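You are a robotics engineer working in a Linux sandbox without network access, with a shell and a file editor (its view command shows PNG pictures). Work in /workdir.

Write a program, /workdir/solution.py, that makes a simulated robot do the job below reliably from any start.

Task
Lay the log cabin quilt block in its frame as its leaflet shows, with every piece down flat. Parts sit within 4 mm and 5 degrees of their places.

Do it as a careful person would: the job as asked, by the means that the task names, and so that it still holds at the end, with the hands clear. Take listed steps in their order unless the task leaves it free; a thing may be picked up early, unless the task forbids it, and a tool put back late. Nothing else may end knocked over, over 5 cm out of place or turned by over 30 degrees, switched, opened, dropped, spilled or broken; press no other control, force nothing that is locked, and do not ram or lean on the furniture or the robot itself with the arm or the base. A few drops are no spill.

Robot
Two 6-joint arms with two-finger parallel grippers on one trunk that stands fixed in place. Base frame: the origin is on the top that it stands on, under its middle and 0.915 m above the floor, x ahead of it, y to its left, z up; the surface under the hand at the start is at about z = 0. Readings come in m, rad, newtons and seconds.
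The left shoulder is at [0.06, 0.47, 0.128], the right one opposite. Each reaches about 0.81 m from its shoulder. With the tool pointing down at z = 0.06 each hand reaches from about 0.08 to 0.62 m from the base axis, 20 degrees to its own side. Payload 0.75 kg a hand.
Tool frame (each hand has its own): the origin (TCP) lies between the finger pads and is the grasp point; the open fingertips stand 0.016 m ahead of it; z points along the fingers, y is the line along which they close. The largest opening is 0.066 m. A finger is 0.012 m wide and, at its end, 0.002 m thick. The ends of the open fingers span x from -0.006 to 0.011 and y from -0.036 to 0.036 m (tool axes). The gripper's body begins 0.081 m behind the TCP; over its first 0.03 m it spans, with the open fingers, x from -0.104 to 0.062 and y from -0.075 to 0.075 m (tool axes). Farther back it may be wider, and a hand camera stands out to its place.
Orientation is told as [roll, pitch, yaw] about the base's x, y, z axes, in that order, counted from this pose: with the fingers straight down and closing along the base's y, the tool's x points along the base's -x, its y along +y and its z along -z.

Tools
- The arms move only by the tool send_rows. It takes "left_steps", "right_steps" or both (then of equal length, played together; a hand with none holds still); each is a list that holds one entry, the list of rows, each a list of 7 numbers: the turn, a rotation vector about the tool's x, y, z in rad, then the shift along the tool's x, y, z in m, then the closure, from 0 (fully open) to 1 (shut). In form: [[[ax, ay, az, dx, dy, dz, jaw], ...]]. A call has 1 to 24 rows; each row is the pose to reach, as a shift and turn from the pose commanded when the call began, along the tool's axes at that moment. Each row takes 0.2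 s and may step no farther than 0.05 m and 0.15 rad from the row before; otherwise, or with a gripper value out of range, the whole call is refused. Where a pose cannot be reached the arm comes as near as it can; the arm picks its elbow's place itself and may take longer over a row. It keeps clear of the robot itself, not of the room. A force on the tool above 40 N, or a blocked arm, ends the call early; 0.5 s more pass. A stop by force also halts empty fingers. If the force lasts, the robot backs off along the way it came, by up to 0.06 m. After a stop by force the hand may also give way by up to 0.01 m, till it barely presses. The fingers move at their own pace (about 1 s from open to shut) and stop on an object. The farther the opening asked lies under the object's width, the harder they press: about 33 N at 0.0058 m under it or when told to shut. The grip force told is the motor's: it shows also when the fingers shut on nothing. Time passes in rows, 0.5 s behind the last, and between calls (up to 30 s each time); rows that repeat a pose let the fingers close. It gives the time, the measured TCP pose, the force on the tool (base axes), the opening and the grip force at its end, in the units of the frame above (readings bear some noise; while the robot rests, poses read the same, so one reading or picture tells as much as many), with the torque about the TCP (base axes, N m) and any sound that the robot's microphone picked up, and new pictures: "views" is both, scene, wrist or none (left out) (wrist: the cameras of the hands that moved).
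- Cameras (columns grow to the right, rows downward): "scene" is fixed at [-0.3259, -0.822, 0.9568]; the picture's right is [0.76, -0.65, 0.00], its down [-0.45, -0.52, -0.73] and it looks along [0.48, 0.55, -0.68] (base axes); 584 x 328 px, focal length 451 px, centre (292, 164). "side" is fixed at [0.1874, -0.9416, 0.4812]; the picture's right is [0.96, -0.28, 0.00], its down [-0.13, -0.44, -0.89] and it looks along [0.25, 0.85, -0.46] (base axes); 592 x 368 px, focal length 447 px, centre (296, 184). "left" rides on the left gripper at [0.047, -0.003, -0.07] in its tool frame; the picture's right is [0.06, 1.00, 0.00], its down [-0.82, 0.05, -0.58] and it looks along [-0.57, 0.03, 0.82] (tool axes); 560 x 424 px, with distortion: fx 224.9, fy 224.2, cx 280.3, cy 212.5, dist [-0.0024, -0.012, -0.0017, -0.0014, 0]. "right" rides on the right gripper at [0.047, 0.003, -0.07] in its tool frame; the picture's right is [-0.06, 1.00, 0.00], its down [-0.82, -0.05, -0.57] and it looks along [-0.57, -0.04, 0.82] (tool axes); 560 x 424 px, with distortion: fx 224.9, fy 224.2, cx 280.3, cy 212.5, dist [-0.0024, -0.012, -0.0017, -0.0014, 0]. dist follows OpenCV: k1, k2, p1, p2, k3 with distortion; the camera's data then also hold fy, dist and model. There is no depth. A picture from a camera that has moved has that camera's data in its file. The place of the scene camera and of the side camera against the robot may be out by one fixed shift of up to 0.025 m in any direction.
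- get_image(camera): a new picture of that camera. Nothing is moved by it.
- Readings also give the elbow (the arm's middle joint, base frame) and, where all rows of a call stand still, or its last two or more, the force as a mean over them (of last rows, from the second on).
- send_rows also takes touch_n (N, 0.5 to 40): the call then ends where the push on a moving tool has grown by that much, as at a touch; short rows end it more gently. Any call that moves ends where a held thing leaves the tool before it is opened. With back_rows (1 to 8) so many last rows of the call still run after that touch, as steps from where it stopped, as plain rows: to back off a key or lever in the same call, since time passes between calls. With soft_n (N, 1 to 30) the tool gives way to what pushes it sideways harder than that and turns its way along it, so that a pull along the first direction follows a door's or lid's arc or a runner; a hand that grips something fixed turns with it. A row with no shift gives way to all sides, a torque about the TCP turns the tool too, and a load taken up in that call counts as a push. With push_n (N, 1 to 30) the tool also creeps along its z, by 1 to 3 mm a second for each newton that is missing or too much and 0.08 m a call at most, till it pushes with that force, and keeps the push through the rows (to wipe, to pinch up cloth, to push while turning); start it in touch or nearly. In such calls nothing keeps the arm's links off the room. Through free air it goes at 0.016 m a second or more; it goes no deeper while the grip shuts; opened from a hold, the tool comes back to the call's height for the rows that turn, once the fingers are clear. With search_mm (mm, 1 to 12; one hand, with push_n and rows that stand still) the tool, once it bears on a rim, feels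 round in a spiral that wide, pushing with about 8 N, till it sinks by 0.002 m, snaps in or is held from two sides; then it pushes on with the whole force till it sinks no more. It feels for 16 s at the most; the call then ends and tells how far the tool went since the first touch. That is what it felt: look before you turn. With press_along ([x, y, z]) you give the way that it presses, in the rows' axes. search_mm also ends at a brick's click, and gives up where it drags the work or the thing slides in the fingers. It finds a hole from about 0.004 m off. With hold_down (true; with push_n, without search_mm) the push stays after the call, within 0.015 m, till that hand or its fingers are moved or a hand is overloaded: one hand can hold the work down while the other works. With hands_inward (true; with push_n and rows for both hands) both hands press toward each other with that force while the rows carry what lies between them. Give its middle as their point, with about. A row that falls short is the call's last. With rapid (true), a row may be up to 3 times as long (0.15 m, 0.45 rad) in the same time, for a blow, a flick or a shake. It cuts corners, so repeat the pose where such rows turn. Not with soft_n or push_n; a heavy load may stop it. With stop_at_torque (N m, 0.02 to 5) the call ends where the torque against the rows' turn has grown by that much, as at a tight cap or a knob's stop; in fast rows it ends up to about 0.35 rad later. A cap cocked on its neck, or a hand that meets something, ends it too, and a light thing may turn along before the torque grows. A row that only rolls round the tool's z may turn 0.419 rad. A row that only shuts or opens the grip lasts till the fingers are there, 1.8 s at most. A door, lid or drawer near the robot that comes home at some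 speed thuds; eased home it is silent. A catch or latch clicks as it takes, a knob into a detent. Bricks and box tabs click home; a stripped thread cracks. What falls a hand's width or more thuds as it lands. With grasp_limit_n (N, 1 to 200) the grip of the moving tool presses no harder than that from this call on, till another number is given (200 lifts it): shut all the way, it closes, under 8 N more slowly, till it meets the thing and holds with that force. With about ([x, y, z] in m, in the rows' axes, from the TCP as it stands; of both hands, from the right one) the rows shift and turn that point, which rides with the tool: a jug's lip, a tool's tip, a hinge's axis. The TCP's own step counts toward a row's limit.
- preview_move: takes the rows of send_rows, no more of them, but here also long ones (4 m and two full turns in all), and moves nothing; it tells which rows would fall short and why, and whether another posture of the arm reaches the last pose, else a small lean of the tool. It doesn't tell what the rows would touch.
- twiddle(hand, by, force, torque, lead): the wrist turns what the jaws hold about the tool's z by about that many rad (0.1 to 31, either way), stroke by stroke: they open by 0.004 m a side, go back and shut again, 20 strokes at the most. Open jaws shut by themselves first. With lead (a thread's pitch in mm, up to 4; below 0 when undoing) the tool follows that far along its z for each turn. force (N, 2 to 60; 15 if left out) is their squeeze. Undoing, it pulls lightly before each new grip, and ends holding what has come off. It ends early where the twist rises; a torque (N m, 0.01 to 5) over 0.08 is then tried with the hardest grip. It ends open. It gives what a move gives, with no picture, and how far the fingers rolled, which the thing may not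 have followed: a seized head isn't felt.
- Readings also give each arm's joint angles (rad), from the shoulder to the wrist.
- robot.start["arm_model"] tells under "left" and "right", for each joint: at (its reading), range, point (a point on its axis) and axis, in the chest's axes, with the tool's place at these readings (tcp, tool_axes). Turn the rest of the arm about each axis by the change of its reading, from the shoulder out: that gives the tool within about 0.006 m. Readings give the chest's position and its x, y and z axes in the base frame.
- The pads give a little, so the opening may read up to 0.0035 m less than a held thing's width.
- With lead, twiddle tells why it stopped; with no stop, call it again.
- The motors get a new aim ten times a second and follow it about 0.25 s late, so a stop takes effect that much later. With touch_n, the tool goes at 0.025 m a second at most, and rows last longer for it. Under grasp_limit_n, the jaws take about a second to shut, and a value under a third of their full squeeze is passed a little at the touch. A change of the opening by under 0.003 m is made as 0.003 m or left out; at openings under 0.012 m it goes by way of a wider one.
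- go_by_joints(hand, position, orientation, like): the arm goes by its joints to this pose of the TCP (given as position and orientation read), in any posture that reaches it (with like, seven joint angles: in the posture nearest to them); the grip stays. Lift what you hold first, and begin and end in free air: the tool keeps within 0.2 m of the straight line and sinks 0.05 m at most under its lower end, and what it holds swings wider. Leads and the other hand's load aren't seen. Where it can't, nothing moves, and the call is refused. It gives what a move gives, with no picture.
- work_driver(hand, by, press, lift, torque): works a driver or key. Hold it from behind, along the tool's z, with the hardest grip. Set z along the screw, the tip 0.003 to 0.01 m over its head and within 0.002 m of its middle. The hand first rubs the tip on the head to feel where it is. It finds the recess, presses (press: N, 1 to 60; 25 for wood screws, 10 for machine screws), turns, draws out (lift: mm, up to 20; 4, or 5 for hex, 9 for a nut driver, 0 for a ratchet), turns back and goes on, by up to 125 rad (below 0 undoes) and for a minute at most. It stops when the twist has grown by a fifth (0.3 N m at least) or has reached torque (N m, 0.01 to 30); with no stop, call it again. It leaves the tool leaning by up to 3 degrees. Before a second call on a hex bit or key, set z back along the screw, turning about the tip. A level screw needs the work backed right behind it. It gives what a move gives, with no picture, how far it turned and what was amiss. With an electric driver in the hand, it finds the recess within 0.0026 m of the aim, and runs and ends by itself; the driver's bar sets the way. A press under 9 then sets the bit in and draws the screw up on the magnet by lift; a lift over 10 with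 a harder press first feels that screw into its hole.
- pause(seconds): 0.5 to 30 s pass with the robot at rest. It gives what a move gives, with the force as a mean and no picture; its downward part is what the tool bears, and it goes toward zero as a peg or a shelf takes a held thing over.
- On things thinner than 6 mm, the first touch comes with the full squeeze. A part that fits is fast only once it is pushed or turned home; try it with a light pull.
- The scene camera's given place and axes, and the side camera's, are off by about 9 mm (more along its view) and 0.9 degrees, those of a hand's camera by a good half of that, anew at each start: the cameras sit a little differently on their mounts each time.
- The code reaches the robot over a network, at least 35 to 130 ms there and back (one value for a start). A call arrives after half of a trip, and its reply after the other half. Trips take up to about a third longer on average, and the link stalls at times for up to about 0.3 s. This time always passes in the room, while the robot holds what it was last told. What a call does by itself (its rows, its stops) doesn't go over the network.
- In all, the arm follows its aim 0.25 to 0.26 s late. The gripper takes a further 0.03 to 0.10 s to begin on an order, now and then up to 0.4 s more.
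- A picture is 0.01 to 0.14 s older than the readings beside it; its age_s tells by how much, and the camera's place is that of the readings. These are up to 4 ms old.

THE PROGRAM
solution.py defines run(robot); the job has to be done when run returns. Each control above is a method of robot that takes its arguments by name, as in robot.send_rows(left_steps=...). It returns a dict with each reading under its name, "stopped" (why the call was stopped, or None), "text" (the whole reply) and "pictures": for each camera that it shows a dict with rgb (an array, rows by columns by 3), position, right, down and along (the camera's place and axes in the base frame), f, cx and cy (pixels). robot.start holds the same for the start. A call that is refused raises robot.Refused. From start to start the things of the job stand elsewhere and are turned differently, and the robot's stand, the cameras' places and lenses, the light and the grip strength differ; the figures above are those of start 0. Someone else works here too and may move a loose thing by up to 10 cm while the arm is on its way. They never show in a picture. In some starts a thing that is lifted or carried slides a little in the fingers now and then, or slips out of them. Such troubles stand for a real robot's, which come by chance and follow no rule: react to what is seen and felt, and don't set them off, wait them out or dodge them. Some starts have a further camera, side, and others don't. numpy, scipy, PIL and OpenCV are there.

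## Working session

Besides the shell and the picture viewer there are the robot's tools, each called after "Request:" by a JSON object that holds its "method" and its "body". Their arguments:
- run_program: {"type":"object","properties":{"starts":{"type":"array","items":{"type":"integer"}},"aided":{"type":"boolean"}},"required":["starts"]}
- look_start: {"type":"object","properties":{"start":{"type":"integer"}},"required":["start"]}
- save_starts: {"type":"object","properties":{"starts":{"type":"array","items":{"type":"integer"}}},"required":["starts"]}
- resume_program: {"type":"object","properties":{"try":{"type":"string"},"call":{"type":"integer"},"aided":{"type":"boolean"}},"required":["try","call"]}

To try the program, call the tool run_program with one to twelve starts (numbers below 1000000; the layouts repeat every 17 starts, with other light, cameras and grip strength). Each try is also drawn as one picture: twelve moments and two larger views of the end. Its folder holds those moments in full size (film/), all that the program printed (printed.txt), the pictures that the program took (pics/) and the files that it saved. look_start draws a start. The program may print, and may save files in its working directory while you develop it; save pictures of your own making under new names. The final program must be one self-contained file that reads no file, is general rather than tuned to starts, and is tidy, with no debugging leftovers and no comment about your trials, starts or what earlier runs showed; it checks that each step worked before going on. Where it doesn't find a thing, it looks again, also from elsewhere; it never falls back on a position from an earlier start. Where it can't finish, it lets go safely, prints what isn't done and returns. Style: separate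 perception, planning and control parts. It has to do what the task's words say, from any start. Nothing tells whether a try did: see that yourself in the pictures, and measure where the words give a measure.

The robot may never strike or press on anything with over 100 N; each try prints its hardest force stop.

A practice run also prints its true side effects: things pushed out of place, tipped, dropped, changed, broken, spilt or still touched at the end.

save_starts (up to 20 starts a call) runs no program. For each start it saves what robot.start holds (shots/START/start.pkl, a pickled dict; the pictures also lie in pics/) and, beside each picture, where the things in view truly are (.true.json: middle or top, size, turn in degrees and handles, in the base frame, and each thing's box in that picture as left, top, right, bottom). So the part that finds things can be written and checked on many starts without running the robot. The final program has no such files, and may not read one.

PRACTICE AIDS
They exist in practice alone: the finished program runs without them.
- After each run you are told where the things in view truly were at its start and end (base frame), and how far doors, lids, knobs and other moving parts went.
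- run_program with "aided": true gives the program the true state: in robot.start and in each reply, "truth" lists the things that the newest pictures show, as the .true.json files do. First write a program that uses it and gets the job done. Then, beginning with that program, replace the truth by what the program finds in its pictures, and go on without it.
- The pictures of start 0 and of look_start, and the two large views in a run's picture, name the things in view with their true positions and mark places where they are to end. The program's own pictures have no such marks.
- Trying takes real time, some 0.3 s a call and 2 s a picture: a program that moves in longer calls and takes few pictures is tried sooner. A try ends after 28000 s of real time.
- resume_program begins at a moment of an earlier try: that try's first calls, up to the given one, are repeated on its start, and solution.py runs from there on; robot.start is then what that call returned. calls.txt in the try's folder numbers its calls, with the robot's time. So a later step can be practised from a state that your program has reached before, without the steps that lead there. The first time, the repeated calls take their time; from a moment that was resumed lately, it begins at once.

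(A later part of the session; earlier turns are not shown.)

View /workdir/v/o.jpg

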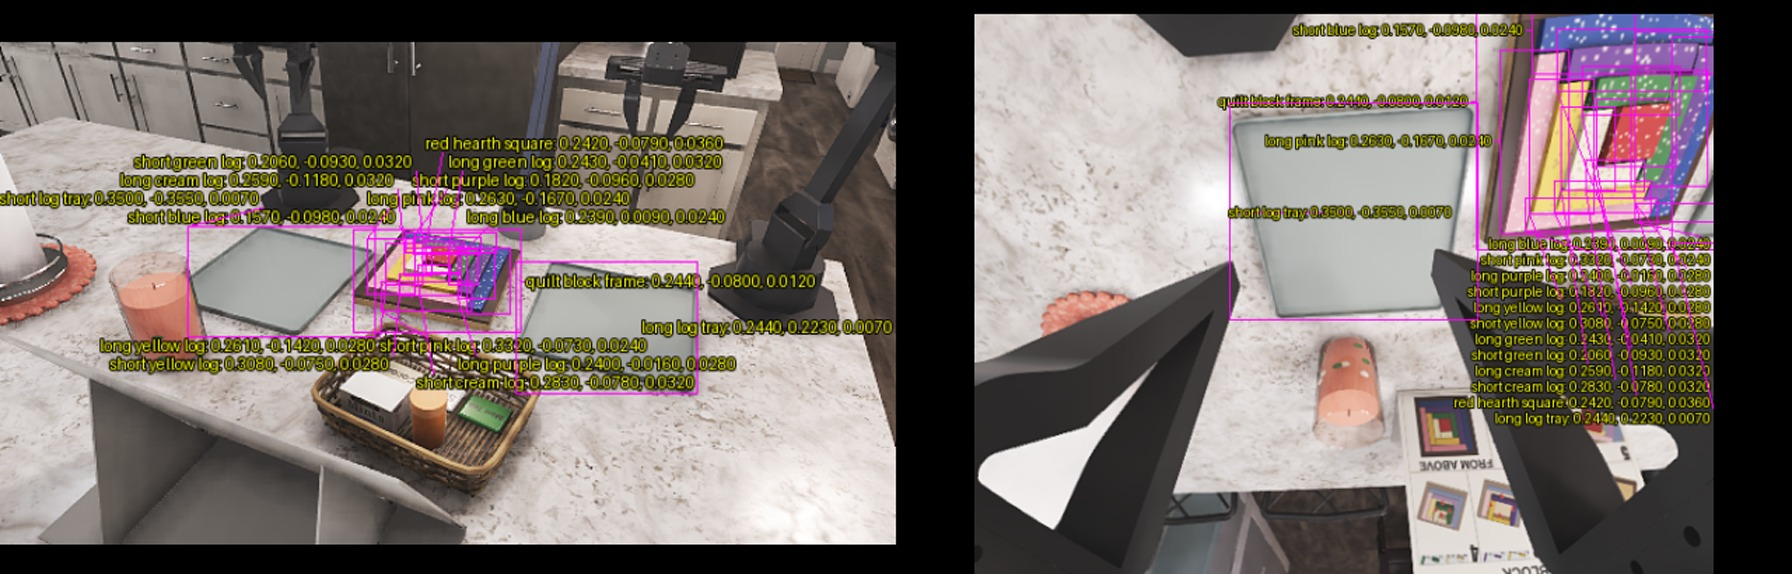

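Request:
{"method": "run_program", "body": {"starts": [82,200,201,202,203,204,205,206,207,208,209,210]}}

```text
start 82: the program ran to its end; ended at 1013 s after 547 calls; force stops 0; side effects: none; picture: runs/037_start82/film.png
truly, at the start (base frame, m): quilt block frame middle [0.247, -0.1, 0.012], turned 169.0 degrees; long blue log middle [0.255, 0.301, 0.013], turned -11.0 degrees; short blue log middle [0.21, 0.127, 0.013], turned -11.0 degrees; long pink log middle [0.243, 0.181, 0.013], turned -11.0 degrees; short pink log middle [0.283, 0.235, 0.013], turned -11.0 degrees; long purple log middle [0.382, -0.486, 0.017], turned 7.0 degrees; short purple log middle [0.265, -0.319, 0.017], turned 7.0 degrees; long yellow log middle [0.377, -0.365, 0.017], turned 7.0 degrees; short yellow log middle [0.266, -0.439, 0.017], turned 7.0 degrees; long green log middle [0.397, -0.423, 0.021], turned 7.0 degrees; short green log middle [0.247, -0.381, 0.021], turned 7.0 degrees; long cream log middle [0.395, -0.303, 0.021], turned 7.0 degrees; short cream log middle [0.154, 0.26, 0.021], turned -11.0 degrees; red hearth square middle [0.25, -0.502, 0.025], turned 7.0 degrees; short log tray middle [0.329, -0.405, 0.007], turned -83.0 degrees; jar candle middle [0.58, -0.377, 0.073], turned -90.0 degrees
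truly, at the end (base frame, m): quilt block frame middle [0.248, -0.1, 0.012], turned 169.0 degrees; long blue log middle [0.265, -0.014, 0.024], turned -11.0 degrees; short blue log middle [0.158, -0.096, 0.024], turned 79.0 degrees; long pink log middle [0.243, -0.189, 0.024], turned -11.0 degrees; short pink log middle [0.334, -0.116, 0.024], turned 79.0 degrees; long purple log middle [0.261, -0.038, 0.028], turned -11.0 degrees; short purple log middle [0.182, -0.101, 0.028], turned 79.0 degrees; long yellow log middle [0.246, -0.165, 0.028], turned -11.0 degrees; short yellow log middle [0.31, -0.113, 0.028], turned 79.0 degrees; long green log middle [0.253, -0.062, 0.032], turned -11.0 degrees; short green log middle [0.207, -0.105, 0.032], turned 79.0 degrees; long cream log middle [0.251, -0.141, 0.032], turned -11.0 degrees; short cream log middle [0.286, -0.108, 0.032], turned 79.0 degrees; red hearth square middle [0.044, -0.318, 0.02], turned -167.0 degrees; long log tray middle [0.238, 0.21, 0.007], turned -101.0 degrees; short log tray middle [0.329, -0.405, 0.007], turned -83.0 degrees
truly, parts that move: first island drawer slides from 0 (shut) to 400 (open) mm: 0 at the start, 0 to 0 on the way, 0 at the end; second island drawer slides from 0 (shut) to 400 (open) mm: 0 at the start, 0 to 0 on the way, 0 at the end
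Mishap: forced drop.
Mishap: forced drop.
Mishap: forced drop.
Mishap: forced drop.
Mishap: forced drop.
Mishap: forced drop.
Not done, as the red hearth square is not to be found.  Not laid: red hearth square.

start 200: the program ran to its end; ended at 896 s after 477 calls; force stops 0; side effects: none; picture: runs/037_start200/film.png
truly, at the start (base frame, m): quilt block frame middle [0.294, -0.08, 0.012], turned -92.0 degrees; long blue log middle [0.26, 0.294, 0.013], turned 7.0 degrees; short blue log middle [0.269, 0.114, 0.013], turned 7.0 degrees; long pink log middle [0.284, 0.176, 0.013], turned 7.0 degrees; short pink log middle [0.307, 0.239, 0.013], turned 7.0 degrees; long purple log middle [0.345, -0.452, 0.017], turned 1.0 degrees; short purple log middle [0.244, -0.274, 0.017], turned 1.0 degrees; long yellow log middle [0.352, -0.332, 0.017], turned 1.0 degrees; short yellow log middle [0.234, -0.395, 0.017], turned 1.0 degrees; long green log middle [0.366, -0.391, 0.021], turned 1.0 degrees; short green log middle [0.221, -0.335, 0.021], turned 1.0 degrees; long cream log middle [0.375, -0.271, 0.021], turned 1.0 degrees; short cream log middle [0.176, 0.224, 0.021], turned 7.0 degrees; red hearth square middle [0.212, -0.455, 0.025], turned 1.0 degrees; long log tray middle [0.271, 0.202, 0.007], turned -83.0 degrees; sugar packet middle [0.52, 0.031, 0.01], turned -98.0 degrees
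truly, at the end (base frame, m): quilt block frame middle [0.294, -0.08, 0.012], turned -92.0 degrees; long blue log middle [0.297, 0.008, 0.024], turned -2.0 degrees; short blue log middle [0.206, -0.089, 0.024], turned 88.0 degrees; long pink log middle [0.305, -0.168, 0.024], turned -2.0 degrees; short pink log middle [0.382, -0.082, 0.024], turned 88.0 degrees; long purple log middle [0.296, -0.016, 0.028], turned -2.0 degrees; short purple log middle [0.23, -0.091, 0.028], turned 88.0 degrees; long yellow log middle [0.303, -0.144, 0.028], turned -2.0 degrees; short yellow log middle [0.358, -0.082, 0.028], turned 88.0 degrees; long green log middle [0.295, -0.041, 0.032], turned -2.0 degrees; short green log middle [0.255, -0.091, 0.032], turned 88.0 degrees; long cream log middle [0.305, -0.119, 0.032], turned -2.0 degrees; short cream log middle [0.333, -0.08, 0.032], turned -92.0 degrees; red hearth square middle [0.292, -0.081, 0.036], turned -2.0 degrees; short log tray middle [0.3, -0.366, 0.007], turned -89.0 degrees; long log tray middle [0.271, 0.202, 0.007], turned -83.0 degrees
truly, parts that move: first island drawer slides from 0 (shut) to 400 (open) mm: 0 at the start, 0 to 0 on the way, 0 at the end; second island drawer slides from 0 (shut) to 400 (open) mm: 0 at the start, 0 to 0 on the way, 0 at the end
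Mishap: forced drop.
Mishap: forced drop.
Mishap: forced drop.
The quilt block is laid.

start 201: the program ran to its end; ended at 1131 s after 612 calls; force stops 0; side effects: none; picture: runs/037_start201/film.png
truly, at the start (base frame, m): quilt block frame middle [0.247, -0.1, 0.012], turned 169.0 degrees; long blue log middle [0.255, 0.301, 0.013], turned -11.0 degrees; short blue log middle [0.21, 0.127, 0.013], turned -11.0 degrees; long pink log middle [0.243, 0.181, 0.013], turned -11.0 degrees; short pink log middle [0.283, 0.235, 0.013], turned -11.0 degrees; long purple log middle [0.382, -0.486, 0.017], turned 7.0 degrees; short purple log middle [0.265, -0.319, 0.017], turned 7.0 degrees; long yellow log middle [0.377, -0.365, 0.017], turned 7.0 degrees; short yellow log middle [0.266, -0.439, 0.017], turned 7.0 degrees; long green log middle [0.397, -0.423, 0.021], turned 7.0 degrees; short green log middle [0.247, -0.381, 0.021], turned 7.0 degrees; long cream log middle [0.395, -0.303, 0.021], turned 7.0 degrees; short cream log middle [0.154, 0.26, 0.021], turned -11.0 degrees; red hearth square middle [0.25, -0.502, 0.025], turned 7.0 degrees; long log tray middle [0.238, 0.21, 0.007], turned -101.0 degrees; cocoa packet middle [0.511, -0.034, 0.01], turned -98.0 degrees
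truly, at the end (base frame, m): 
truly, parts that move: first island drawer slides from 0 (shut) to 400 (open) mm: 0 at the start, 0 to 0 on the way, 0 at the end; second island drawer slides from 0 (shut) to 400 (open) mm: 0 at the start, 0 to 0 on the way, 0 at the end
Mishap: forced drop.
Mishap: forced drop.
Mishap: forced drop.
Mishap: forced drop.
Mishap: forced drop.
Mishap: the right arm stopped: stopped in row 9 (right hand): the held thing left the tool; the commanded pose is now the measured one.
Mishap: forced drop.
The quilt block is laid.

start 202: the program ran to its end; ended at 946 s after 467 calls; force stops 0; side effects: quilt purple short is still touched; picture: runs/037_start202/film.png
truly, at the start (base frame, m): quilt block frame middle [0.244, -0.08, 0.012], turned -86.0 degrees; long blue log middle [0.241, 0.316, 0.013], turned 2.0 degrees; short blue log middle [0.235, 0.135, 0.013], turned 2.0 degrees; long pink log middle [0.255, 0.196, 0.013], turned 2.0 degrees; short pink log middle [0.283, 0.257, 0.013], turned 2.0 degrees; long purple log middle [0.394, -0.442, 0.017], turned 1.0 degrees; short purple log middle [0.296, -0.262, 0.017], turned 1.0 degrees; long yellow log middle [0.402, -0.321, 0.017], turned 1.0 degrees; short yellow log middle [0.284, -0.383, 0.017], turned 1.0 degrees; long green log middle [0.416, -0.381, 0.021], turned 1.0 degrees; short green log middle [0.271, -0.323, 0.021], turned 1.0 degrees; long cream log middle [0.427, -0.261, 0.021], turned 1.0 degrees; short cream log middle [0.151, 0.252, 0.021], turned 2.0 degrees; red hearth square middle [0.261, -0.443, 0.025], turned 1.0 degrees; sugar packet middle [0.52, 0.031, 0.01], turned -98.0 degrees; cocoa packet middle [0.511, -0.034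, 0.01], turned -98.0 degrees
truly, at the end (base frame, m): quilt block frame middle [0.245, -0.08, 0.012], turned -86.0 degrees; long blue log middle [0.239, 0.009, 0.024], turned 4.0 degrees; short blue log middle [0.157, -0.099, 0.024], turned 94.0 degrees; long pink log middle [0.263, -0.167, 0.024], turned 4.0 degrees; short pink log middle [0.333, -0.072, 0.024], turned 94.0 degrees; long purple log middle [0.396, -0.443, 0.017], turned 0.0 degrees; short purple log middle [0.227, -0.407, 0.288], turned -1.0 degrees; long yellow log middle [0.4, -0.347, 0.017], turned 0.0 degrees; short yellow log middle [0.281, -0.407, 0.017], turned 0.0 degrees; long green log middle [0.414, -0.401, 0.021], turned 0.0 degrees; short green log middle [0.269, -0.347, 0.021], turned 0.0 degrees; long cream log middle [0.424, -0.286, 0.021], turned 0.0 degrees; short cream log middle [0.151, 0.252, 0.021], turned 2.0 degrees; red hearth square middle [0.258, -0.467, 0.025], turned -1.0 degrees; long log tray middle [0.244, 0.222, 0.007], turned -88.0 degrees; short log tray middle [0.347, -0.38, 0.007], turned -90.0 degrees
Mishap: forced drop.
Mishap: forced drop.
Mishap: forced drop.
Mishap: the long purple log does not go down.
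Mishap: an end of the long purple log is caught on the wall.
Mishap: an end of the long purple log is caught on the wall.
Mishap: an end of the long purple log is caught on the wall.
Mishap: an end of the long purple log is caught on the wall.
Mishap: an end of the long purple log is caught on the wall.
Mishap: an end of the long purple log is caught on the wall.
Mishap: an end of the long purple log is caught on the wall.
Mishap: an end of the long purple log is caught on the wall.
Mishap: an end of the long purple log is caught on the wall.
Mishap: an end of the long purple log is caught on the wall.
Not done, as an end of the long purple log is caught on the wall.  Not laid: long purple log, short purple log, long yellow log, short yellow log, long green log, short green log, long cream log, short cream log, red hearth square.

start 203: the program ran to its end; ended at 841 s after 452 calls; force stops 0; side effects: none; picture: runs/037_start203/film.png
truly, at the start (base frame, m): quilt block frame middle [0.217, -0.081, 0.012], turned -99.0 degrees; long blue log middle [0.232, 0.321, 0.013], turned 14.0 degrees; short blue log middle [0.264, 0.143, 0.013], turned 14.0 degrees; long pink log middle [0.271, 0.207, 0.013], turned 14.0 degrees; short pink log middle [0.286, 0.272, 0.013], turned 14.0 degrees; long purple log middle [0.385, -0.48, 0.017], turned 8.0 degrees; short purple log middle [0.264, -0.316, 0.017], turned 8.0 degrees; long yellow log middle [0.378, -0.36, 0.017], turned 8.0 degrees; short yellow log middle [0.269, -0.436, 0.017], turned 8.0 degrees; long green log middle [0.399, -0.417, 0.021], turned 8.0 degrees; short green log middle [0.248, -0.379, 0.021], turned 8.0 degrees; long cream log middle [0.394, -0.297, 0.021],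 turned 8.0 degrees; short cream log middle [0.157, 0.241, 0.021], turned 14.0 degrees; red hearth square middle [0.254, -0.499, 0.025], turned 8.0 degrees; sugar packet middle [0.52, 0.031, 0.01], turned -98.0 degrees; cocoa packet middle [0.511, -0.034, 0.01], turned -98.0 degrees
truly, at the end (base frame, m): quilt block frame middle [0.217, -0.081, 0.012], turned -100.0 degrees; long blue log middle [0.233, 0.006, 0.024], turned -10.0 degrees; short blue log middle [0.128, -0.08, 0.024], turned 80.0 degrees; long pink log middle [0.216, -0.17, 0.024], turned -10.0 degrees; short pink log middle [0.305, -0.095, 0.024], turned 80.0 degrees; long purple log middle [0.228, -0.018, 0.028], turned -10.0 degrees; short purple log middle [0.152, -0.083, 0.028], turned 80.0 degrees; long yellow log middle [0.219, -0.146, 0.028], turned -10.0 degrees; short yellow log middle [0.28, -0.092, 0.028], turned 80.0 degrees; long green log middle [0.224, -0.043, 0.032], turned -10.0 degrees; short green log middle [0.177, -0.088, 0.032], turned 80.0 degrees; long cream log middle [0.223, -0.122, 0.032], turned -10.0 degrees; short cream log middle [0.256, -0.088, 0.032], turned -99.0 degrees; red hearth square middle [0.219, -0.081, 0.036], turned -10.0 degrees; long log tray middle [0.255, 0.231, 0.007], turned -76.0 degrees; short log tray middle [0.33, -0.4, 0.007], turned -82.0 degrees
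truly, parts that move: first island drawer slides from 0 (shut) to 400 (open) mm: 0 at the start, 0 to 0 on the way, 0 at the end; second island drawer slides from 0 (shut) to 400 (open) mm: 0 at the start, 0 to 0 on the way, 0 at the end
Mishap: forced drop.
Mishap: the long yellow log is not where it was.
Mishap: forced drop.
The quilt block is laid.

start 204: the program ran to its end; ended at 824 s after 455 calls; force stops 0; side effects: none; picture: runs/037_start204/film.png
truly, at the start (base frame, m): quilt block frame middle [0.255, -0.1, 0.012], turned -1.0 degrees; long blue log middle [0.259, 0.295, 0.013], turned 1.0 degrees; short blue log middle [0.251, 0.114, 0.013], turned 1.0 degrees; long pink log middle [0.272, 0.175, 0.013], turned 1.0 degrees; short pink log middle [0.3, 0.235, 0.013], turned 1.0 degrees; long purple log middle [0.372, -0.479, 0.017], turned 7.0 degrees; short purple log middle [0.255, -0.312, 0.017], turned 7.0 degrees; long yellow log middle [0.367, -0.359, 0.017], turned 7.0 degrees; short yellow log middle [0.256, -0.433, 0.017], turned 7.0 degrees; long green log middle [0.387, -0.417, 0.021], turned 7.0 degrees; short green log middle [0.237, -0.375, 0.021], turned 7.0 degrees; long cream log middle [0.385, -0.297, 0.021], turned 7.0 degrees; short cream log middle [0.168, 0.233, 0.021], turned 1.0 degrees; red hearth square middle [0.24, -0.495, 0.025], turned 7.0 degrees; long log tray middle [0.261, 0.202, 0.007], turned -89.0 degrees; short log tray middle [0.319, -0.398, 0.007], turned -83.0 degrees
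truly, at the end (base frame, m): quilt block frame middle [0.255, -0.1, 0.012], turned -1.0 degrees; long blue log middle [0.258, -0.012, 0.024], turned -1.0 degrees; short blue log middle [0.167, -0.111, 0.024], turned -91.0 degrees; long pink log middle [0.266, -0.188, 0.024], turned -1.0 degrees; short pink log middle [0.344, -0.102, 0.024], turned 89.0 degrees; long purple log middle [0.258, -0.036, 0.028], turned -1.0 degrees; short purple log middle [0.191, -0.111, 0.028], turned 89.0 degrees; long yellow log middle [0.265, -0.164, 0.028], turned -1.0 degrees; short yellow log middle [0.319, -0.102, 0.028], turned 89.0 degrees; long green log middle [0.257, -0.061, 0.032], turned -1.0 degrees; short green log middle [0.216, -0.11, 0.032], turned 89.0 degrees; long cream log middle [0.265, -0.139, 0.032], turned -1.0 degrees; short cream log middle [0.294, -0.101, 0.032], turned 89.0 degrees; red hearth square middle [0.255, -0.099, 0.036], turned -1.0 degrees; short log tray middle [0.319, -0.398, 0.007], turned -83.0 degrees; long log tray middle [0.261, 0.202, 0.007], turned -89.0 degrees
truly, parts that move: first island drawer slides from 0 (shut) to 400 (open) mm: 0 at the start, 0 to 0 on the way, 0 at the end; second island drawer slides from 0 (shut) to 400 (open) mm: 0 at the start, 0 to 0 on the way, 0 at the end
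Mishap: forced drop.
Mishap: forced drop.
Mishap: forced drop.
The quilt block is laid.

start 205: the program ran to its end; ended at 1212 s after 620 calls; force stops 0; side effects: none; picture: runs/037_start205/film.png
truly, at the start (base frame, m): quilt block frame middle [0.287, -0.096, 0.012], turned -9.0 degrees; long blue log middle [0.243, 0.298, 0.013], turned 1.0 degrees; short blue log middle [0.236, 0.118, 0.013], turned 1.0 degrees; long pink log middle [0.256, 0.178, 0.013], turned 1.0 degrees; short pink log middle [0.285, 0.239, 0.013], turned 1.0 degrees; long purple log middle [0.374, -0.503, 0.017], turned -1.0 degrees; short purple log middle [0.282, -0.321, 0.017], turned -1.0 degrees; long yellow log middle [0.387, -0.384, 0.017], turned -1.0 degrees; short yellow log middle [0.266, -0.441, 0.017], turned -1.0 degrees; long green log middle [0.398, -0.444, 0.021], turned -1.0 degrees; short green log middle [0.256, -0.381, 0.021], turned -1.0 degrees; long cream log middle [0.413, -0.324, 0.021], turned -1.0 degrees; short cream log middle [0.153, 0.236, 0.021], turned 1.0 degrees; red hearth square middle [0.241, -0.501, 0.025], turned -1.0 degrees; jar candle middle [0.58, -0.377, 0.073], turned -90.0 degrees; short log tray middle [0.333, -0.415, 0.007], turned -91.0 degrees
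truly, at the end (base frame, m): quilt block frame middle [0.287, -0.096, 0.012], turned -9.0 degrees; long blue log middle [0.302, -0.009, 0.024], turned -9.0 degrees; short blue log middle [0.198, -0.094, 0.024], turned 81.0 degrees; long pink log middle [0.286, -0.185, 0.024], turned -9.0 degrees; short pink log middle [0.374, -0.11, 0.024], turned 81.0 degrees; long purple log middle [0.297, -0.033, 0.028], turned -9.0 degrees; short purple log middle [0.222, -0.097, 0.028], turned 81.0 degrees; long yellow log middle [0.288, -0.16, 0.028], turned -9.0 degrees; short yellow log middle [0.35, -0.106, 0.028], turned 81.0 degrees; long green log middle [0.293, -0.057, 0.032], turned -9.0 degrees; short green log middle [0.246, -0.103, 0.032], turned -99.0 degrees; long cream log middle [0.292, -0.136, 0.032], turned -9.0 degrees; short cream log middle [0.326, -0.102, 0.032], turned 81.0 degrees; red hearth square middle [0.286, -0.095, 0.036], turned -12.0 degrees; long log tray middle [0.245, 0.205, 0.007], turned -89.0 degrees; short log tray middle [0.333, -0.415, 0.007], turned -91.0 degrees
truly, parts that move: first island drawer slides from 0 (shut) to 400 (open) mm: 0 at the start, 0 to 0 on the way, 0 at the end; second island drawer slides from 0 (shut) to 400 (open) mm: 0 at the start, 0 to 0 on the way, 0 at the end
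Mishap: forced drop.
Mishap: the long blue log is not where it was.
Mishap: forced drop.
Mishap: forced drop.
Mishap: forced drop.
Mishap: forced drop.
Mishap: forced drop.
Mishap: forced drop.
The quilt block is laid.

start 206: the program ran to its end; ended at 1454 s after 688 calls; force stops 0; side effects: none; picture: runs/037_start206/film.png
truly, at the start (base frame, m): quilt block frame middle [0.213, -0.119, 0.012], turned -88.0 degrees; long blue log middle [0.255, 0.303, 0.013], turned -10.0 degrees; short blue log middle [0.21, 0.129, 0.013], turned -10.0 degrees; long pink log middle [0.243, 0.184, 0.013], turned -10.0 degrees; short pink log middle [0.283, 0.237, 0.013], turned -10.0 degrees; long purple log middle [0.366, -0.49, 0.017], turned 12.0 degrees; short purple log middle [0.236, -0.333, 0.017], turned 12.0 degrees; long yellow log middle [0.352, -0.37, 0.017], turned 12.0 degrees; short yellow log middle [0.247, -0.453, 0.017], turned 12.0 degrees; long green log middle [0.376, -0.426, 0.021], turned 12.0 degrees; short green log middle [0.223, -0.396, 0.021], turned 12.0 degrees; long cream log middle [0.364, -0.306, 0.021], turned 12.0 degrees; short cream log middle [0.153, 0.261, 0.021], turned -10.0 degrees; red hearth square middle [0.235, -0.516, 0.025], turned 12.0 degrees; sugar packet middle [0.52, 0.031, 0.01], turned -98.0 degrees; cocoa packet middle [0.511, -0.034, 0.01], turned -98.0 degrees
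truly, at the end (base frame, m): 
truly, parts that move: second island drawer slides from 0 (shut) to 400 (open) mm: 0 at the start, 0 to 0 on the way, 0 at the end; third island drawer slides from 0 (shut) to 400 (open) mm: 0 at the start, 0 to 0 on the way, 0 at the end
Mishap: forced drop.
Mishap: the right arm stopped: stopped in row 7 (right hand): the held thing left the tool; the commanded pose is now the measured one.
Mishap: forced drop.
Mishap: the right arm stopped: stopped in row 10 (right hand): the held thing left the tool; the commanded pose is now the measured one.
Mishap: the right arm stopped: stopped in row 9 (right hand): the held thing left the tool; the commanded pose is now the measured one.
Mishap: forced drop.
Mishap: the right arm stopped: stopped in row 8 (right hand): the held thing left the tool; the commanded pose is now the measured one.
Mishap: forced drop.
The quilt block is laid.

start 207: the program ran to its end; ended at 1017 s after 555 calls; force stops 0; side effects: none; picture: runs/037_start207/film.png
truly, at the start (base frame, m): quilt block frame middle [0.291, -0.122, 0.012], turned -89.0 degrees; long blue log middle [0.243, 0.31, 0.013], turned 10.0 degrees; short blue log middle [0.262, 0.131, 0.013], turned 10.0 degrees; long pink log middle [0.274, 0.194, 0.013], turned 10.0 degrees; short pink log middle [0.293, 0.258, 0.013], turned 10.0 degrees; long purple log middle [0.371, -0.507, 0.017], turned -6.0 degrees; short purple log middle [0.295, -0.318, 0.017], turned -6.0 degrees; long yellow log middle [0.394, -0.389, 0.017], turned -6.0 degrees; short yellow log middle [0.269, -0.436, 0.017], turned -6.0 degrees; long green log middle [0.401, -0.45, 0.021], turned -6.0 degrees; short green log middle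 [0.264, -0.375, 0.021], turned -6.0 degrees; long cream log middle [0.425, -0.332, 0.021], turned -6.0 degrees; short cream log middle [0.163, 0.235, 0.021], turned 10.0 degrees; red hearth square middle [0.239, -0.493, 0.025], turned -6.0 degrees; long log tray middle [0.259, 0.218, 0.007], turned -80.0 degrees; short log tray middle [0.338, -0.416, 0.007], turned -96.0 degrees
truly, at the end (base frame, m): quilt block frame middle [0.291, -0.122, 0.012], turned -89.0 degrees; long blue log middle [0.29, -0.034, 0.024], turned 1.0 degrees; short blue log middle [0.203, -0.136, 0.024], turned 91.0 degrees; long pink log middle [0.306, -0.21, 0.024], turned 1.0 degrees; short pink log middle [0.379, -0.121, 0.024], turned 91.0 degrees; long purple log middle [0.291, -0.058, 0.028], turned 1.0 degrees; short purple log middle [0.228, -0.135, 0.028], turned -89.0 degrees; long yellow log middle [0.304, -0.185, 0.028], turned 1.0 degrees; short yellow log middle [0.355, -0.121, 0.028], turned 91.0 degrees; long green log middle [0.292, -0.083, 0.032], turned 1.0 degrees; short green log middle [0.252, -0.135, 0.032], turned 91.0 degrees; long cream log middle [0.304, -0.161, 0.032], turned 1.0 degrees; short cream log middle [0.33, -0.12, 0.032], turned 91.0 degrees; red hearth square middle [0.29, -0.122, 0.036], turned -2.0 degrees; long log tray middle [0.259, 0.218, 0.007], turned -80.0 degrees; short log tray middle [0.338, -0.416, 0.007], turned -96.0 degrees
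truly, parts that move: first island drawer slides from 0 (shut) to 400 (open) mm: 0 at the start, 0 to 0 on the way, 0 at the end; second island drawer slides from 0 (shut) to 400 (open) mm: 0 at the start, 0 to 0 on the way, 0 at the end
Mishap: the frame is not where it was.
Mishap: forced drop.
Mishap: forced drop.
Mishap: forced drop.
Mishap: forced drop.
Mishap: the short green log does not go down.
Mishap: forced drop.
Mishap: forced drop.
The quilt block is laid.

start 208: the program ran to its end; ended at 920 s after 503 calls; force stops 0; side effects: none; picture: runs/037_start208/film.png
truly, at the start (base frame, m): quilt block frame middle [0.244, -0.083, 0.012], turned -96.0 degrees; long blue log middle [0.267, 0.321, 0.013], turned 0.0 degrees; short blue log middle [0.256, 0.141, 0.013], turned 0.0 degrees; long pink log middle [0.278, 0.201, 0.013], turned 0.0 degrees; short pink log middle [0.308, 0.261, 0.013], turned 0.0 degrees; long purple log middle [0.383, -0.482, 0.017], turned 10.0 degrees; short purple log middle [0.258, -0.321, 0.017], turned 10.0 degrees; long yellow log middle [0.373, -0.362, 0.017], turned 10.0 degrees; short yellow log middle [0.266, -0.442, 0.017], turned 10.0 degrees; long green log middle [0.396, -0.419, 0.021], turned 10.0 degrees; short green log middle [0.244, -0.384, 0.021], turned 10.0 degrees; long cream log middle [0.387, -0.299, 0.021], turned 10.0 degrees; short cream log middle [0.176, 0.26, 0.021], turned 0.0 degrees; red hearth square middle [0.252, -0.505, 0.025], turned 10.0 degrees; short log tray middle [0.326, -0.404, 0.007], turned -80.0 degrees; long log tray middle [0.268, 0.228, 0.007], turned -90.0 degrees
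truly, at the end (base frame, m): quilt block frame middle [0.244, -0.083, 0.012], turned -96.0 degrees; long blue log middle [0.254, 0.005, 0.024], turned -6.0 degrees; short blue log middle [0.155, -0.085, 0.024], turned 84.0 degrees; long pink log middle [0.247, -0.172, 0.024], turned -6.0 degrees; short pink log middle [0.332, -0.093, 0.024], turned 84.0 degrees; long purple log middle [0.251, -0.019, 0.028], turned -6.0 degrees; short purple log middle [0.179, -0.089, 0.028], turned 84.0 degrees; long yellow log middle [0.248, -0.147, 0.028], turned -6.0 degrees; short yellow log middle [0.307, -0.09, 0.028], turned 84.0 degrees; long green log middle [0.248, -0.044, 0.032], turned -6.0 degrees; short green log middle [0.204, -0.091, 0.032], turned 84.0 degrees; long cream log middle [0.253, -0.123, 0.032], turned -6.0 degrees; short cream log middle [0.283, -0.087, 0.032], turned 83.0 degrees; red hearth square middle [0.243, -0.082, 0.036], turned -6.0 degrees; short log tray middle [0.326, -0.404, 0.007], turned -80.0 degrees; long log tray middle [0.268, 0.228, 0.007], turned -90.0 degrees
truly, parts that move: first island drawer slides from 0 (shut) to 400 (open) mm: 0 at the start, 0 to 0 on the way, 0 at the end; second island drawer slides from 0 (shut) to 400 (open) mm: 0 at the start, 0 to 0 on the way, 0 at the end
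Mishap: forced drop.
Mishap: forced drop.
Mishap: forced drop.
Mishap: forced drop.
Mishap: forced drop.
The quilt block is laid.

start 209: the program ran to its end; ended at 1138 s after 580 calls; force stops 0; side effects: none; picture: runs/037_start209/film.png
truly, at the start (base frame, m): quilt block frame middle [0.27, -0.075, 0.012], turned -89.0 degrees; long blue log middle [0.236, 0.292, 0.013], turned 3.0 degrees; short blue log middle [0.234, 0.111, 0.013], turned 3.0 degrees; long pink log middle [0.253, 0.173, 0.013], turned 3.0 degrees; short pink log middle [0.28, 0.234, 0.013], turned 3.0 degrees; long purple log middle [0.387, -0.444, 0.017], turned 1.0 degrees; short purple log middle [0.286, -0.267, 0.017], turned 1.0 degrees; long yellow log middle [0.394, -0.324, 0.017], turned 1.0 degrees; short yellow log middle [0.276, -0.387, 0.017], turned 1.0 degrees; long green log middle [0.408, -0.384, 0.021], turned 1.0 degrees; short green log middle [0.263, -0.328, 0.021], turned 1.0 degrees; long cream log middle [0.417, -0.264, 0.021], turned 1.0 degrees; short cream log middle [0.148, 0.227, 0.021], turned 3.0 degrees; red hearth square middle [0.254, -0.448, 0.025], turned 1.0 degrees; long log tray middle [0.242, 0.199, 0.007], turned -87.0 degrees; mint tea packet middle [0.529, 0.1, 0.01], turned -98.0 degrees
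truly, at the end (base frame, m): quilt block frame middle [0.27, -0.074, 0.012], turned -89.0 degrees; long blue log middle [0.268, 0.014, 0.024], turned 1.0 degrees; short blue log middle [0.182, -0.088, 0.024], turned 91.0 degrees; long pink log middle [0.285, -0.162, 0.024], turned 1.0 degrees; short pink log middle [0.359, -0.072, 0.024], turned 91.0 degrees; long purple log middle [0.27, -0.01, 0.028], turned 1.0 degrees; short purple log middle [0.207, -0.087, 0.028], turned 91.0 degrees; long yellow log middle [0.285, -0.138, 0.028], turned 1.0 degrees; short yellow log middle [0.334, -0.073, 0.028], turned -89.0 degrees; long green log middle [0.271, -0.035, 0.032], turned 1.0 degrees; short green log middle [0.231, -0.088, 0.032], turned 91.0 degrees; long cream log middle [0.282, -0.113, 0.032], turned 1.0 degrees; short cream log middle [0.309, -0.074, 0.032], turned 90.0 degrees; red hearth square middle [0.263, -0.073, 0.062], turned 3.0 degrees; long log tray middle [0.242, 0.199, 0.007], turned -87.0 degrees; short log tray middle [0.342, -0.359, 0.007], turned -89.0 degrees
Mishap: forced drop.
Mishap: the long blue log is not in the fingers.
Mishap: forced drop.
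Mishap: forced drop.
Mishap: forced drop.
Mishap: forced drop.
Mishap: forced drop.
Not done, as the red hearth square is not to be found.  Not laid: red hearth square.

start 210: the program ran to its end; ended at 903 s after 494 calls; force stops 0; side effects: none; picture: runs/037_start210/film.png
truly, at the start (base frame, m): quilt block frame middle [0.262, -0.09, 0.012], turned 10.0 degrees; long blue log middle [0.275, 0.294, 0.013], turned 1.0 degrees; short blue log middle [0.266, 0.114, 0.013], turned 1.0 degrees; long pink log middle [0.287, 0.174, 0.013], turned 1.0 degrees; short pink log middle [0.316, 0.234, 0.013], turned 1.0 degrees; long purple log middle [0.405, -0.491, 0.017], turned 10.0 degrees; short purple log middle [0.278, -0.331, 0.017], turned 10.0 degrees; long yellow log middle [0.393, -0.372, 0.017], turned 10.0 degrees; short yellow log middle [0.287, -0.452, 0.017], turned 10.0 degrees; long green log middle [0.417, -0.428, 0.021], turned 10.0 degrees; short green log middle [0.264, -0.395, 0.021], turned 10.0 degrees; long cream log middle [0.407, -0.308, 0.021], turned 10.0 degrees; short cream log middle [0.184, 0.232, 0.021], turned 1.0 degrees; red hearth square middle [0.274, -0.515, 0.025], turned 10.0 degrees; long log tray middle [0.276, 0.201, 0.007], turned -89.0 degrees; short log tray middle [0.347, -0.413, 0.007], turned -80.0 degrees
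truly, at the end (base frame, m): quilt block frame middle [0.262, -0.09, 0.012], turned 10.0 degrees; long blue log middle [0.247, -0.003, 0.024], turned 10.0 degrees; short blue log middle [0.177, -0.117, 0.024], turned 100.0 degrees; long pink log middle [0.29, -0.175, 0.024], turned 10.0 degrees; short pink log middle [0.349, -0.074, 0.024], turned 100.0 degrees; long purple log middle [0.252, -0.027, 0.028], turned 10.0 degrees; short purple log middle [0.202, -0.114, 0.028], turned -80.0 degrees; long yellow log middle [0.285, -0.151, 0.028], turned 10.0 degrees; short yellow log middle [0.325, -0.079, 0.028], turned 100.0 degrees; long green log middle [0.256, -0.051, 0.032], turned 10.0 degrees; short green log middle [0.226, -0.109, 0.032], turned 100.0 degrees; long cream log middle [0.281, -0.127, 0.032], turned 10.0 degrees; short cream log middle [0.301, -0.084, 0.032], turned 100.0 degrees; red hearth square middle [0.263, -0.089, 0.036], turned 10.0 degrees; long log tray middle [0.276, 0.201, 0.007], turned -89.0 degrees; short log tray middle [0.347, -0.413, 0.007], turned -80.0 degrees
truly, parts that move: first island drawer slides from 0 (shut) to 400 (open) mm: 0 at the start, 0 to 0 on the way, 0 at the end; second island drawer slides from 0 (shut) to 400 (open) mm: 0 at the start, 0 to 0 on the way, 0 at the end
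Mishap: the right arm stopped: stopped in row 8 (right hand): the held thing left the tool; the commanded pose is now the measured one.
Mishap: forced drop.
Mishap: forced drop.
Mishap: forced drop.
The quilt block is laid.
```

```bash
cd /workdir; grep -n "PRINT" runs/037_start202/log.txt | cut -c1-90 | head -6; grep "purple" runs/037_start202/log.txt | head -24 | cut -c1-190; echo; tail -12 runs/037_start202/log.txt | cut -c1-160
```

```text
99:[ 68   120] PRINT Mishap: forced drop.
161:[111   200] PRINT Mishap: forced drop.
347:[231   458] PRINT Mishap: forced drop.
502:[342   755] PRINT Mishap: the long purple log does not go down.
521:[357   778] PRINT Mishap: an end of the long purple log is caught on the wall.
540:[369   796] PRINT Mishap: an end of the long purple log is caught on the wall.
[ 11    16]   find_piece find_on_tray {'ends': 2} long purple log True (array([ 393. , -432.3,   25.7]), array([0. , 0. , 3.6]), '', '', 0)
[ 11    16]   find_piece find_on_tray {'ends': 2} short purple log True (array([ 288.2, -259.4,   15.2]), array([0. , 0. , 3.6]), '', '', 0)
[220   436] PICK right long purple log
[222   442]   follow long purple log True L446 e0.96 c1.00 ends[1.0, 1.0] rel [-2.6 -0.1  5.9 -0.  -0.1 -0.1] chi 2.0 at [ 388.7 -441.4   15.8] 0.0
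[224   444]   print long purple log top [0.95] [ 0.1  0.   0.1  0.   0.1 -0.1]
[224   444] REACH_DOWN right long purple log
[228   452] INSERT right long purple log
[228   452] FORCED DROP roll long purple log
[234   461] SEARCH long purple log
[236   463]   find_piece find_anyhow {'ends': 0} long purple log True (array([ 257.1, -211. ,   17.6]), array([36.1,  3.5,  2.5]), '', '', 1)
[238   471]   find_piece find_on_tray {'ends': 1} long purple log False False
[238   471]   find_piece find_anyhow {'ends': 1} long purple log True (array([ 257.4, -210.6,   16.2]), array([33.7,  1.2,  3.4]), '', 'SIDE', 1)
[238   471]   print long purple log top [0.03, 0.28] None
[238   471]   print long purple log top [0.12, 0.26] None
[238   471] PICK right long purple log
[240   484]   print long purple log other [0.97] [ 0.1  0.1 -0.   0.2  0.   0.1]
[240   484]   print long purple log top [0.03, 0.23] None
[240   484]   print long purple log top [0.13, 0.25] None
[242   489]   print long purple log other [0.93] [-1.4  1.3  0.3 -0.4  0.4 -0.2]
[242   489]   print long purple log top [-0.0, 0.2] None
[242   489]   print long purple log top [0.12, 0.24] None
[242   489] REACH_DOWN right long purple log
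[246   499] TURN_OVER right long purple log
[255   517] SEARCH long purple log

[461   932]   move r [264.3 -16.   49.2] 4 miss [ 0.1  0.4  2.4  0.2 -0.   0.1] calls 1 op 27.9
[463   933]   held [0.91]  [-20.1   0.4  -0.9  -0.1 -14.5  -0.6] 
[463   933]   follow frame True L717 e0.99 c0.98 ends[1.0] rel [ 0.1 -0.2 -0.   0.   0.   0. ] chi 0.4 at [243.3 -76.9   0. ] 3.3
[463   933]   MISFIT along -0.6 outward [-3.1 -3.6] up [ 3.8 -2.2]
[463   933] PRINT Mishap: an end of the long purple log is caught on the wall.
[463   933] PRINT Not done, as an end of the long purple log is caught on the wall.  Not laid: long purple log, short purple log, long yellow log, short yellow 
[463   933] SET_DOWN
[464   938]   move r [ 415.4 -441.6   95.9] 1 miss [-1.1  0.6  0.1  0.   0.1  0.2] calls 1 op 22.0
[465   941]   move r [ 415.4 -441.6   39.3] 1 miss [ 0.1 -0.7  2.3  0.  -0.2 -0.6] calls 1 op 22.0
[465   941] LET_GO
[467   946]   move r [ 240. -370.  300.] 0 miss [-0.9 -0.9 -0.4  0.   0.  -0.3] calls 1 op 37.0
[467   946] cpu 218
```

```bash
cd /workdir; cp -r src dev/src_037; ls; wc -l src/*; ls runs | tail -15; cat dev/build.sh; cat dev/lg.sh
```

```text
data
dev
old
pics
runs
shots
solution.py
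src
start0
v
   331 src/1_base.py
   558 src/2_perception.py
   326 src/3_scene.py
   129 src/4_control.py
   652 src/5_planning.py
  1996 total
036_start90
036_start91
036_start92
037_start200
037_start201
037_start202
037_start203
037_start204
037_start205
037_start206
037_start207
037_start208
037_start209
037_start210
037_start82
#!/bin/sh
cd /workdir && cat src/[0-9]_*.py > solution.py
[ "$1" = final ] || cat dev/hooks.py >> solution.py
[ -f dev/extra.py ] && [ "$1" != final ] && cat dev/extra.py >> solution.py
python3 -m py_compile solution.py && rm -rf __pycache__ && wc -l solution.py
#!/bin/sh
# lg.sh RUN_start from to [pattern]
awk -v a=$2 -v b=$3 '{n=substr($0,2,3)+0; if(n>=a&&n<=b) print}' /workdir/runs/$(echo $1 | sed 's/_/_start/')/log.txt | grep -E "${4:-.}" | sed 's/array//g; s/  */ /g; s/find_piece //; s/ log//; s/\[ /[/g; s/ \]/]/g; s/ ,/,/g' | sed "s/{'ends': \([0-9]\)[^}]*}/e\1/; s/, '', ''//" | cut -c1-${W:-150}
```

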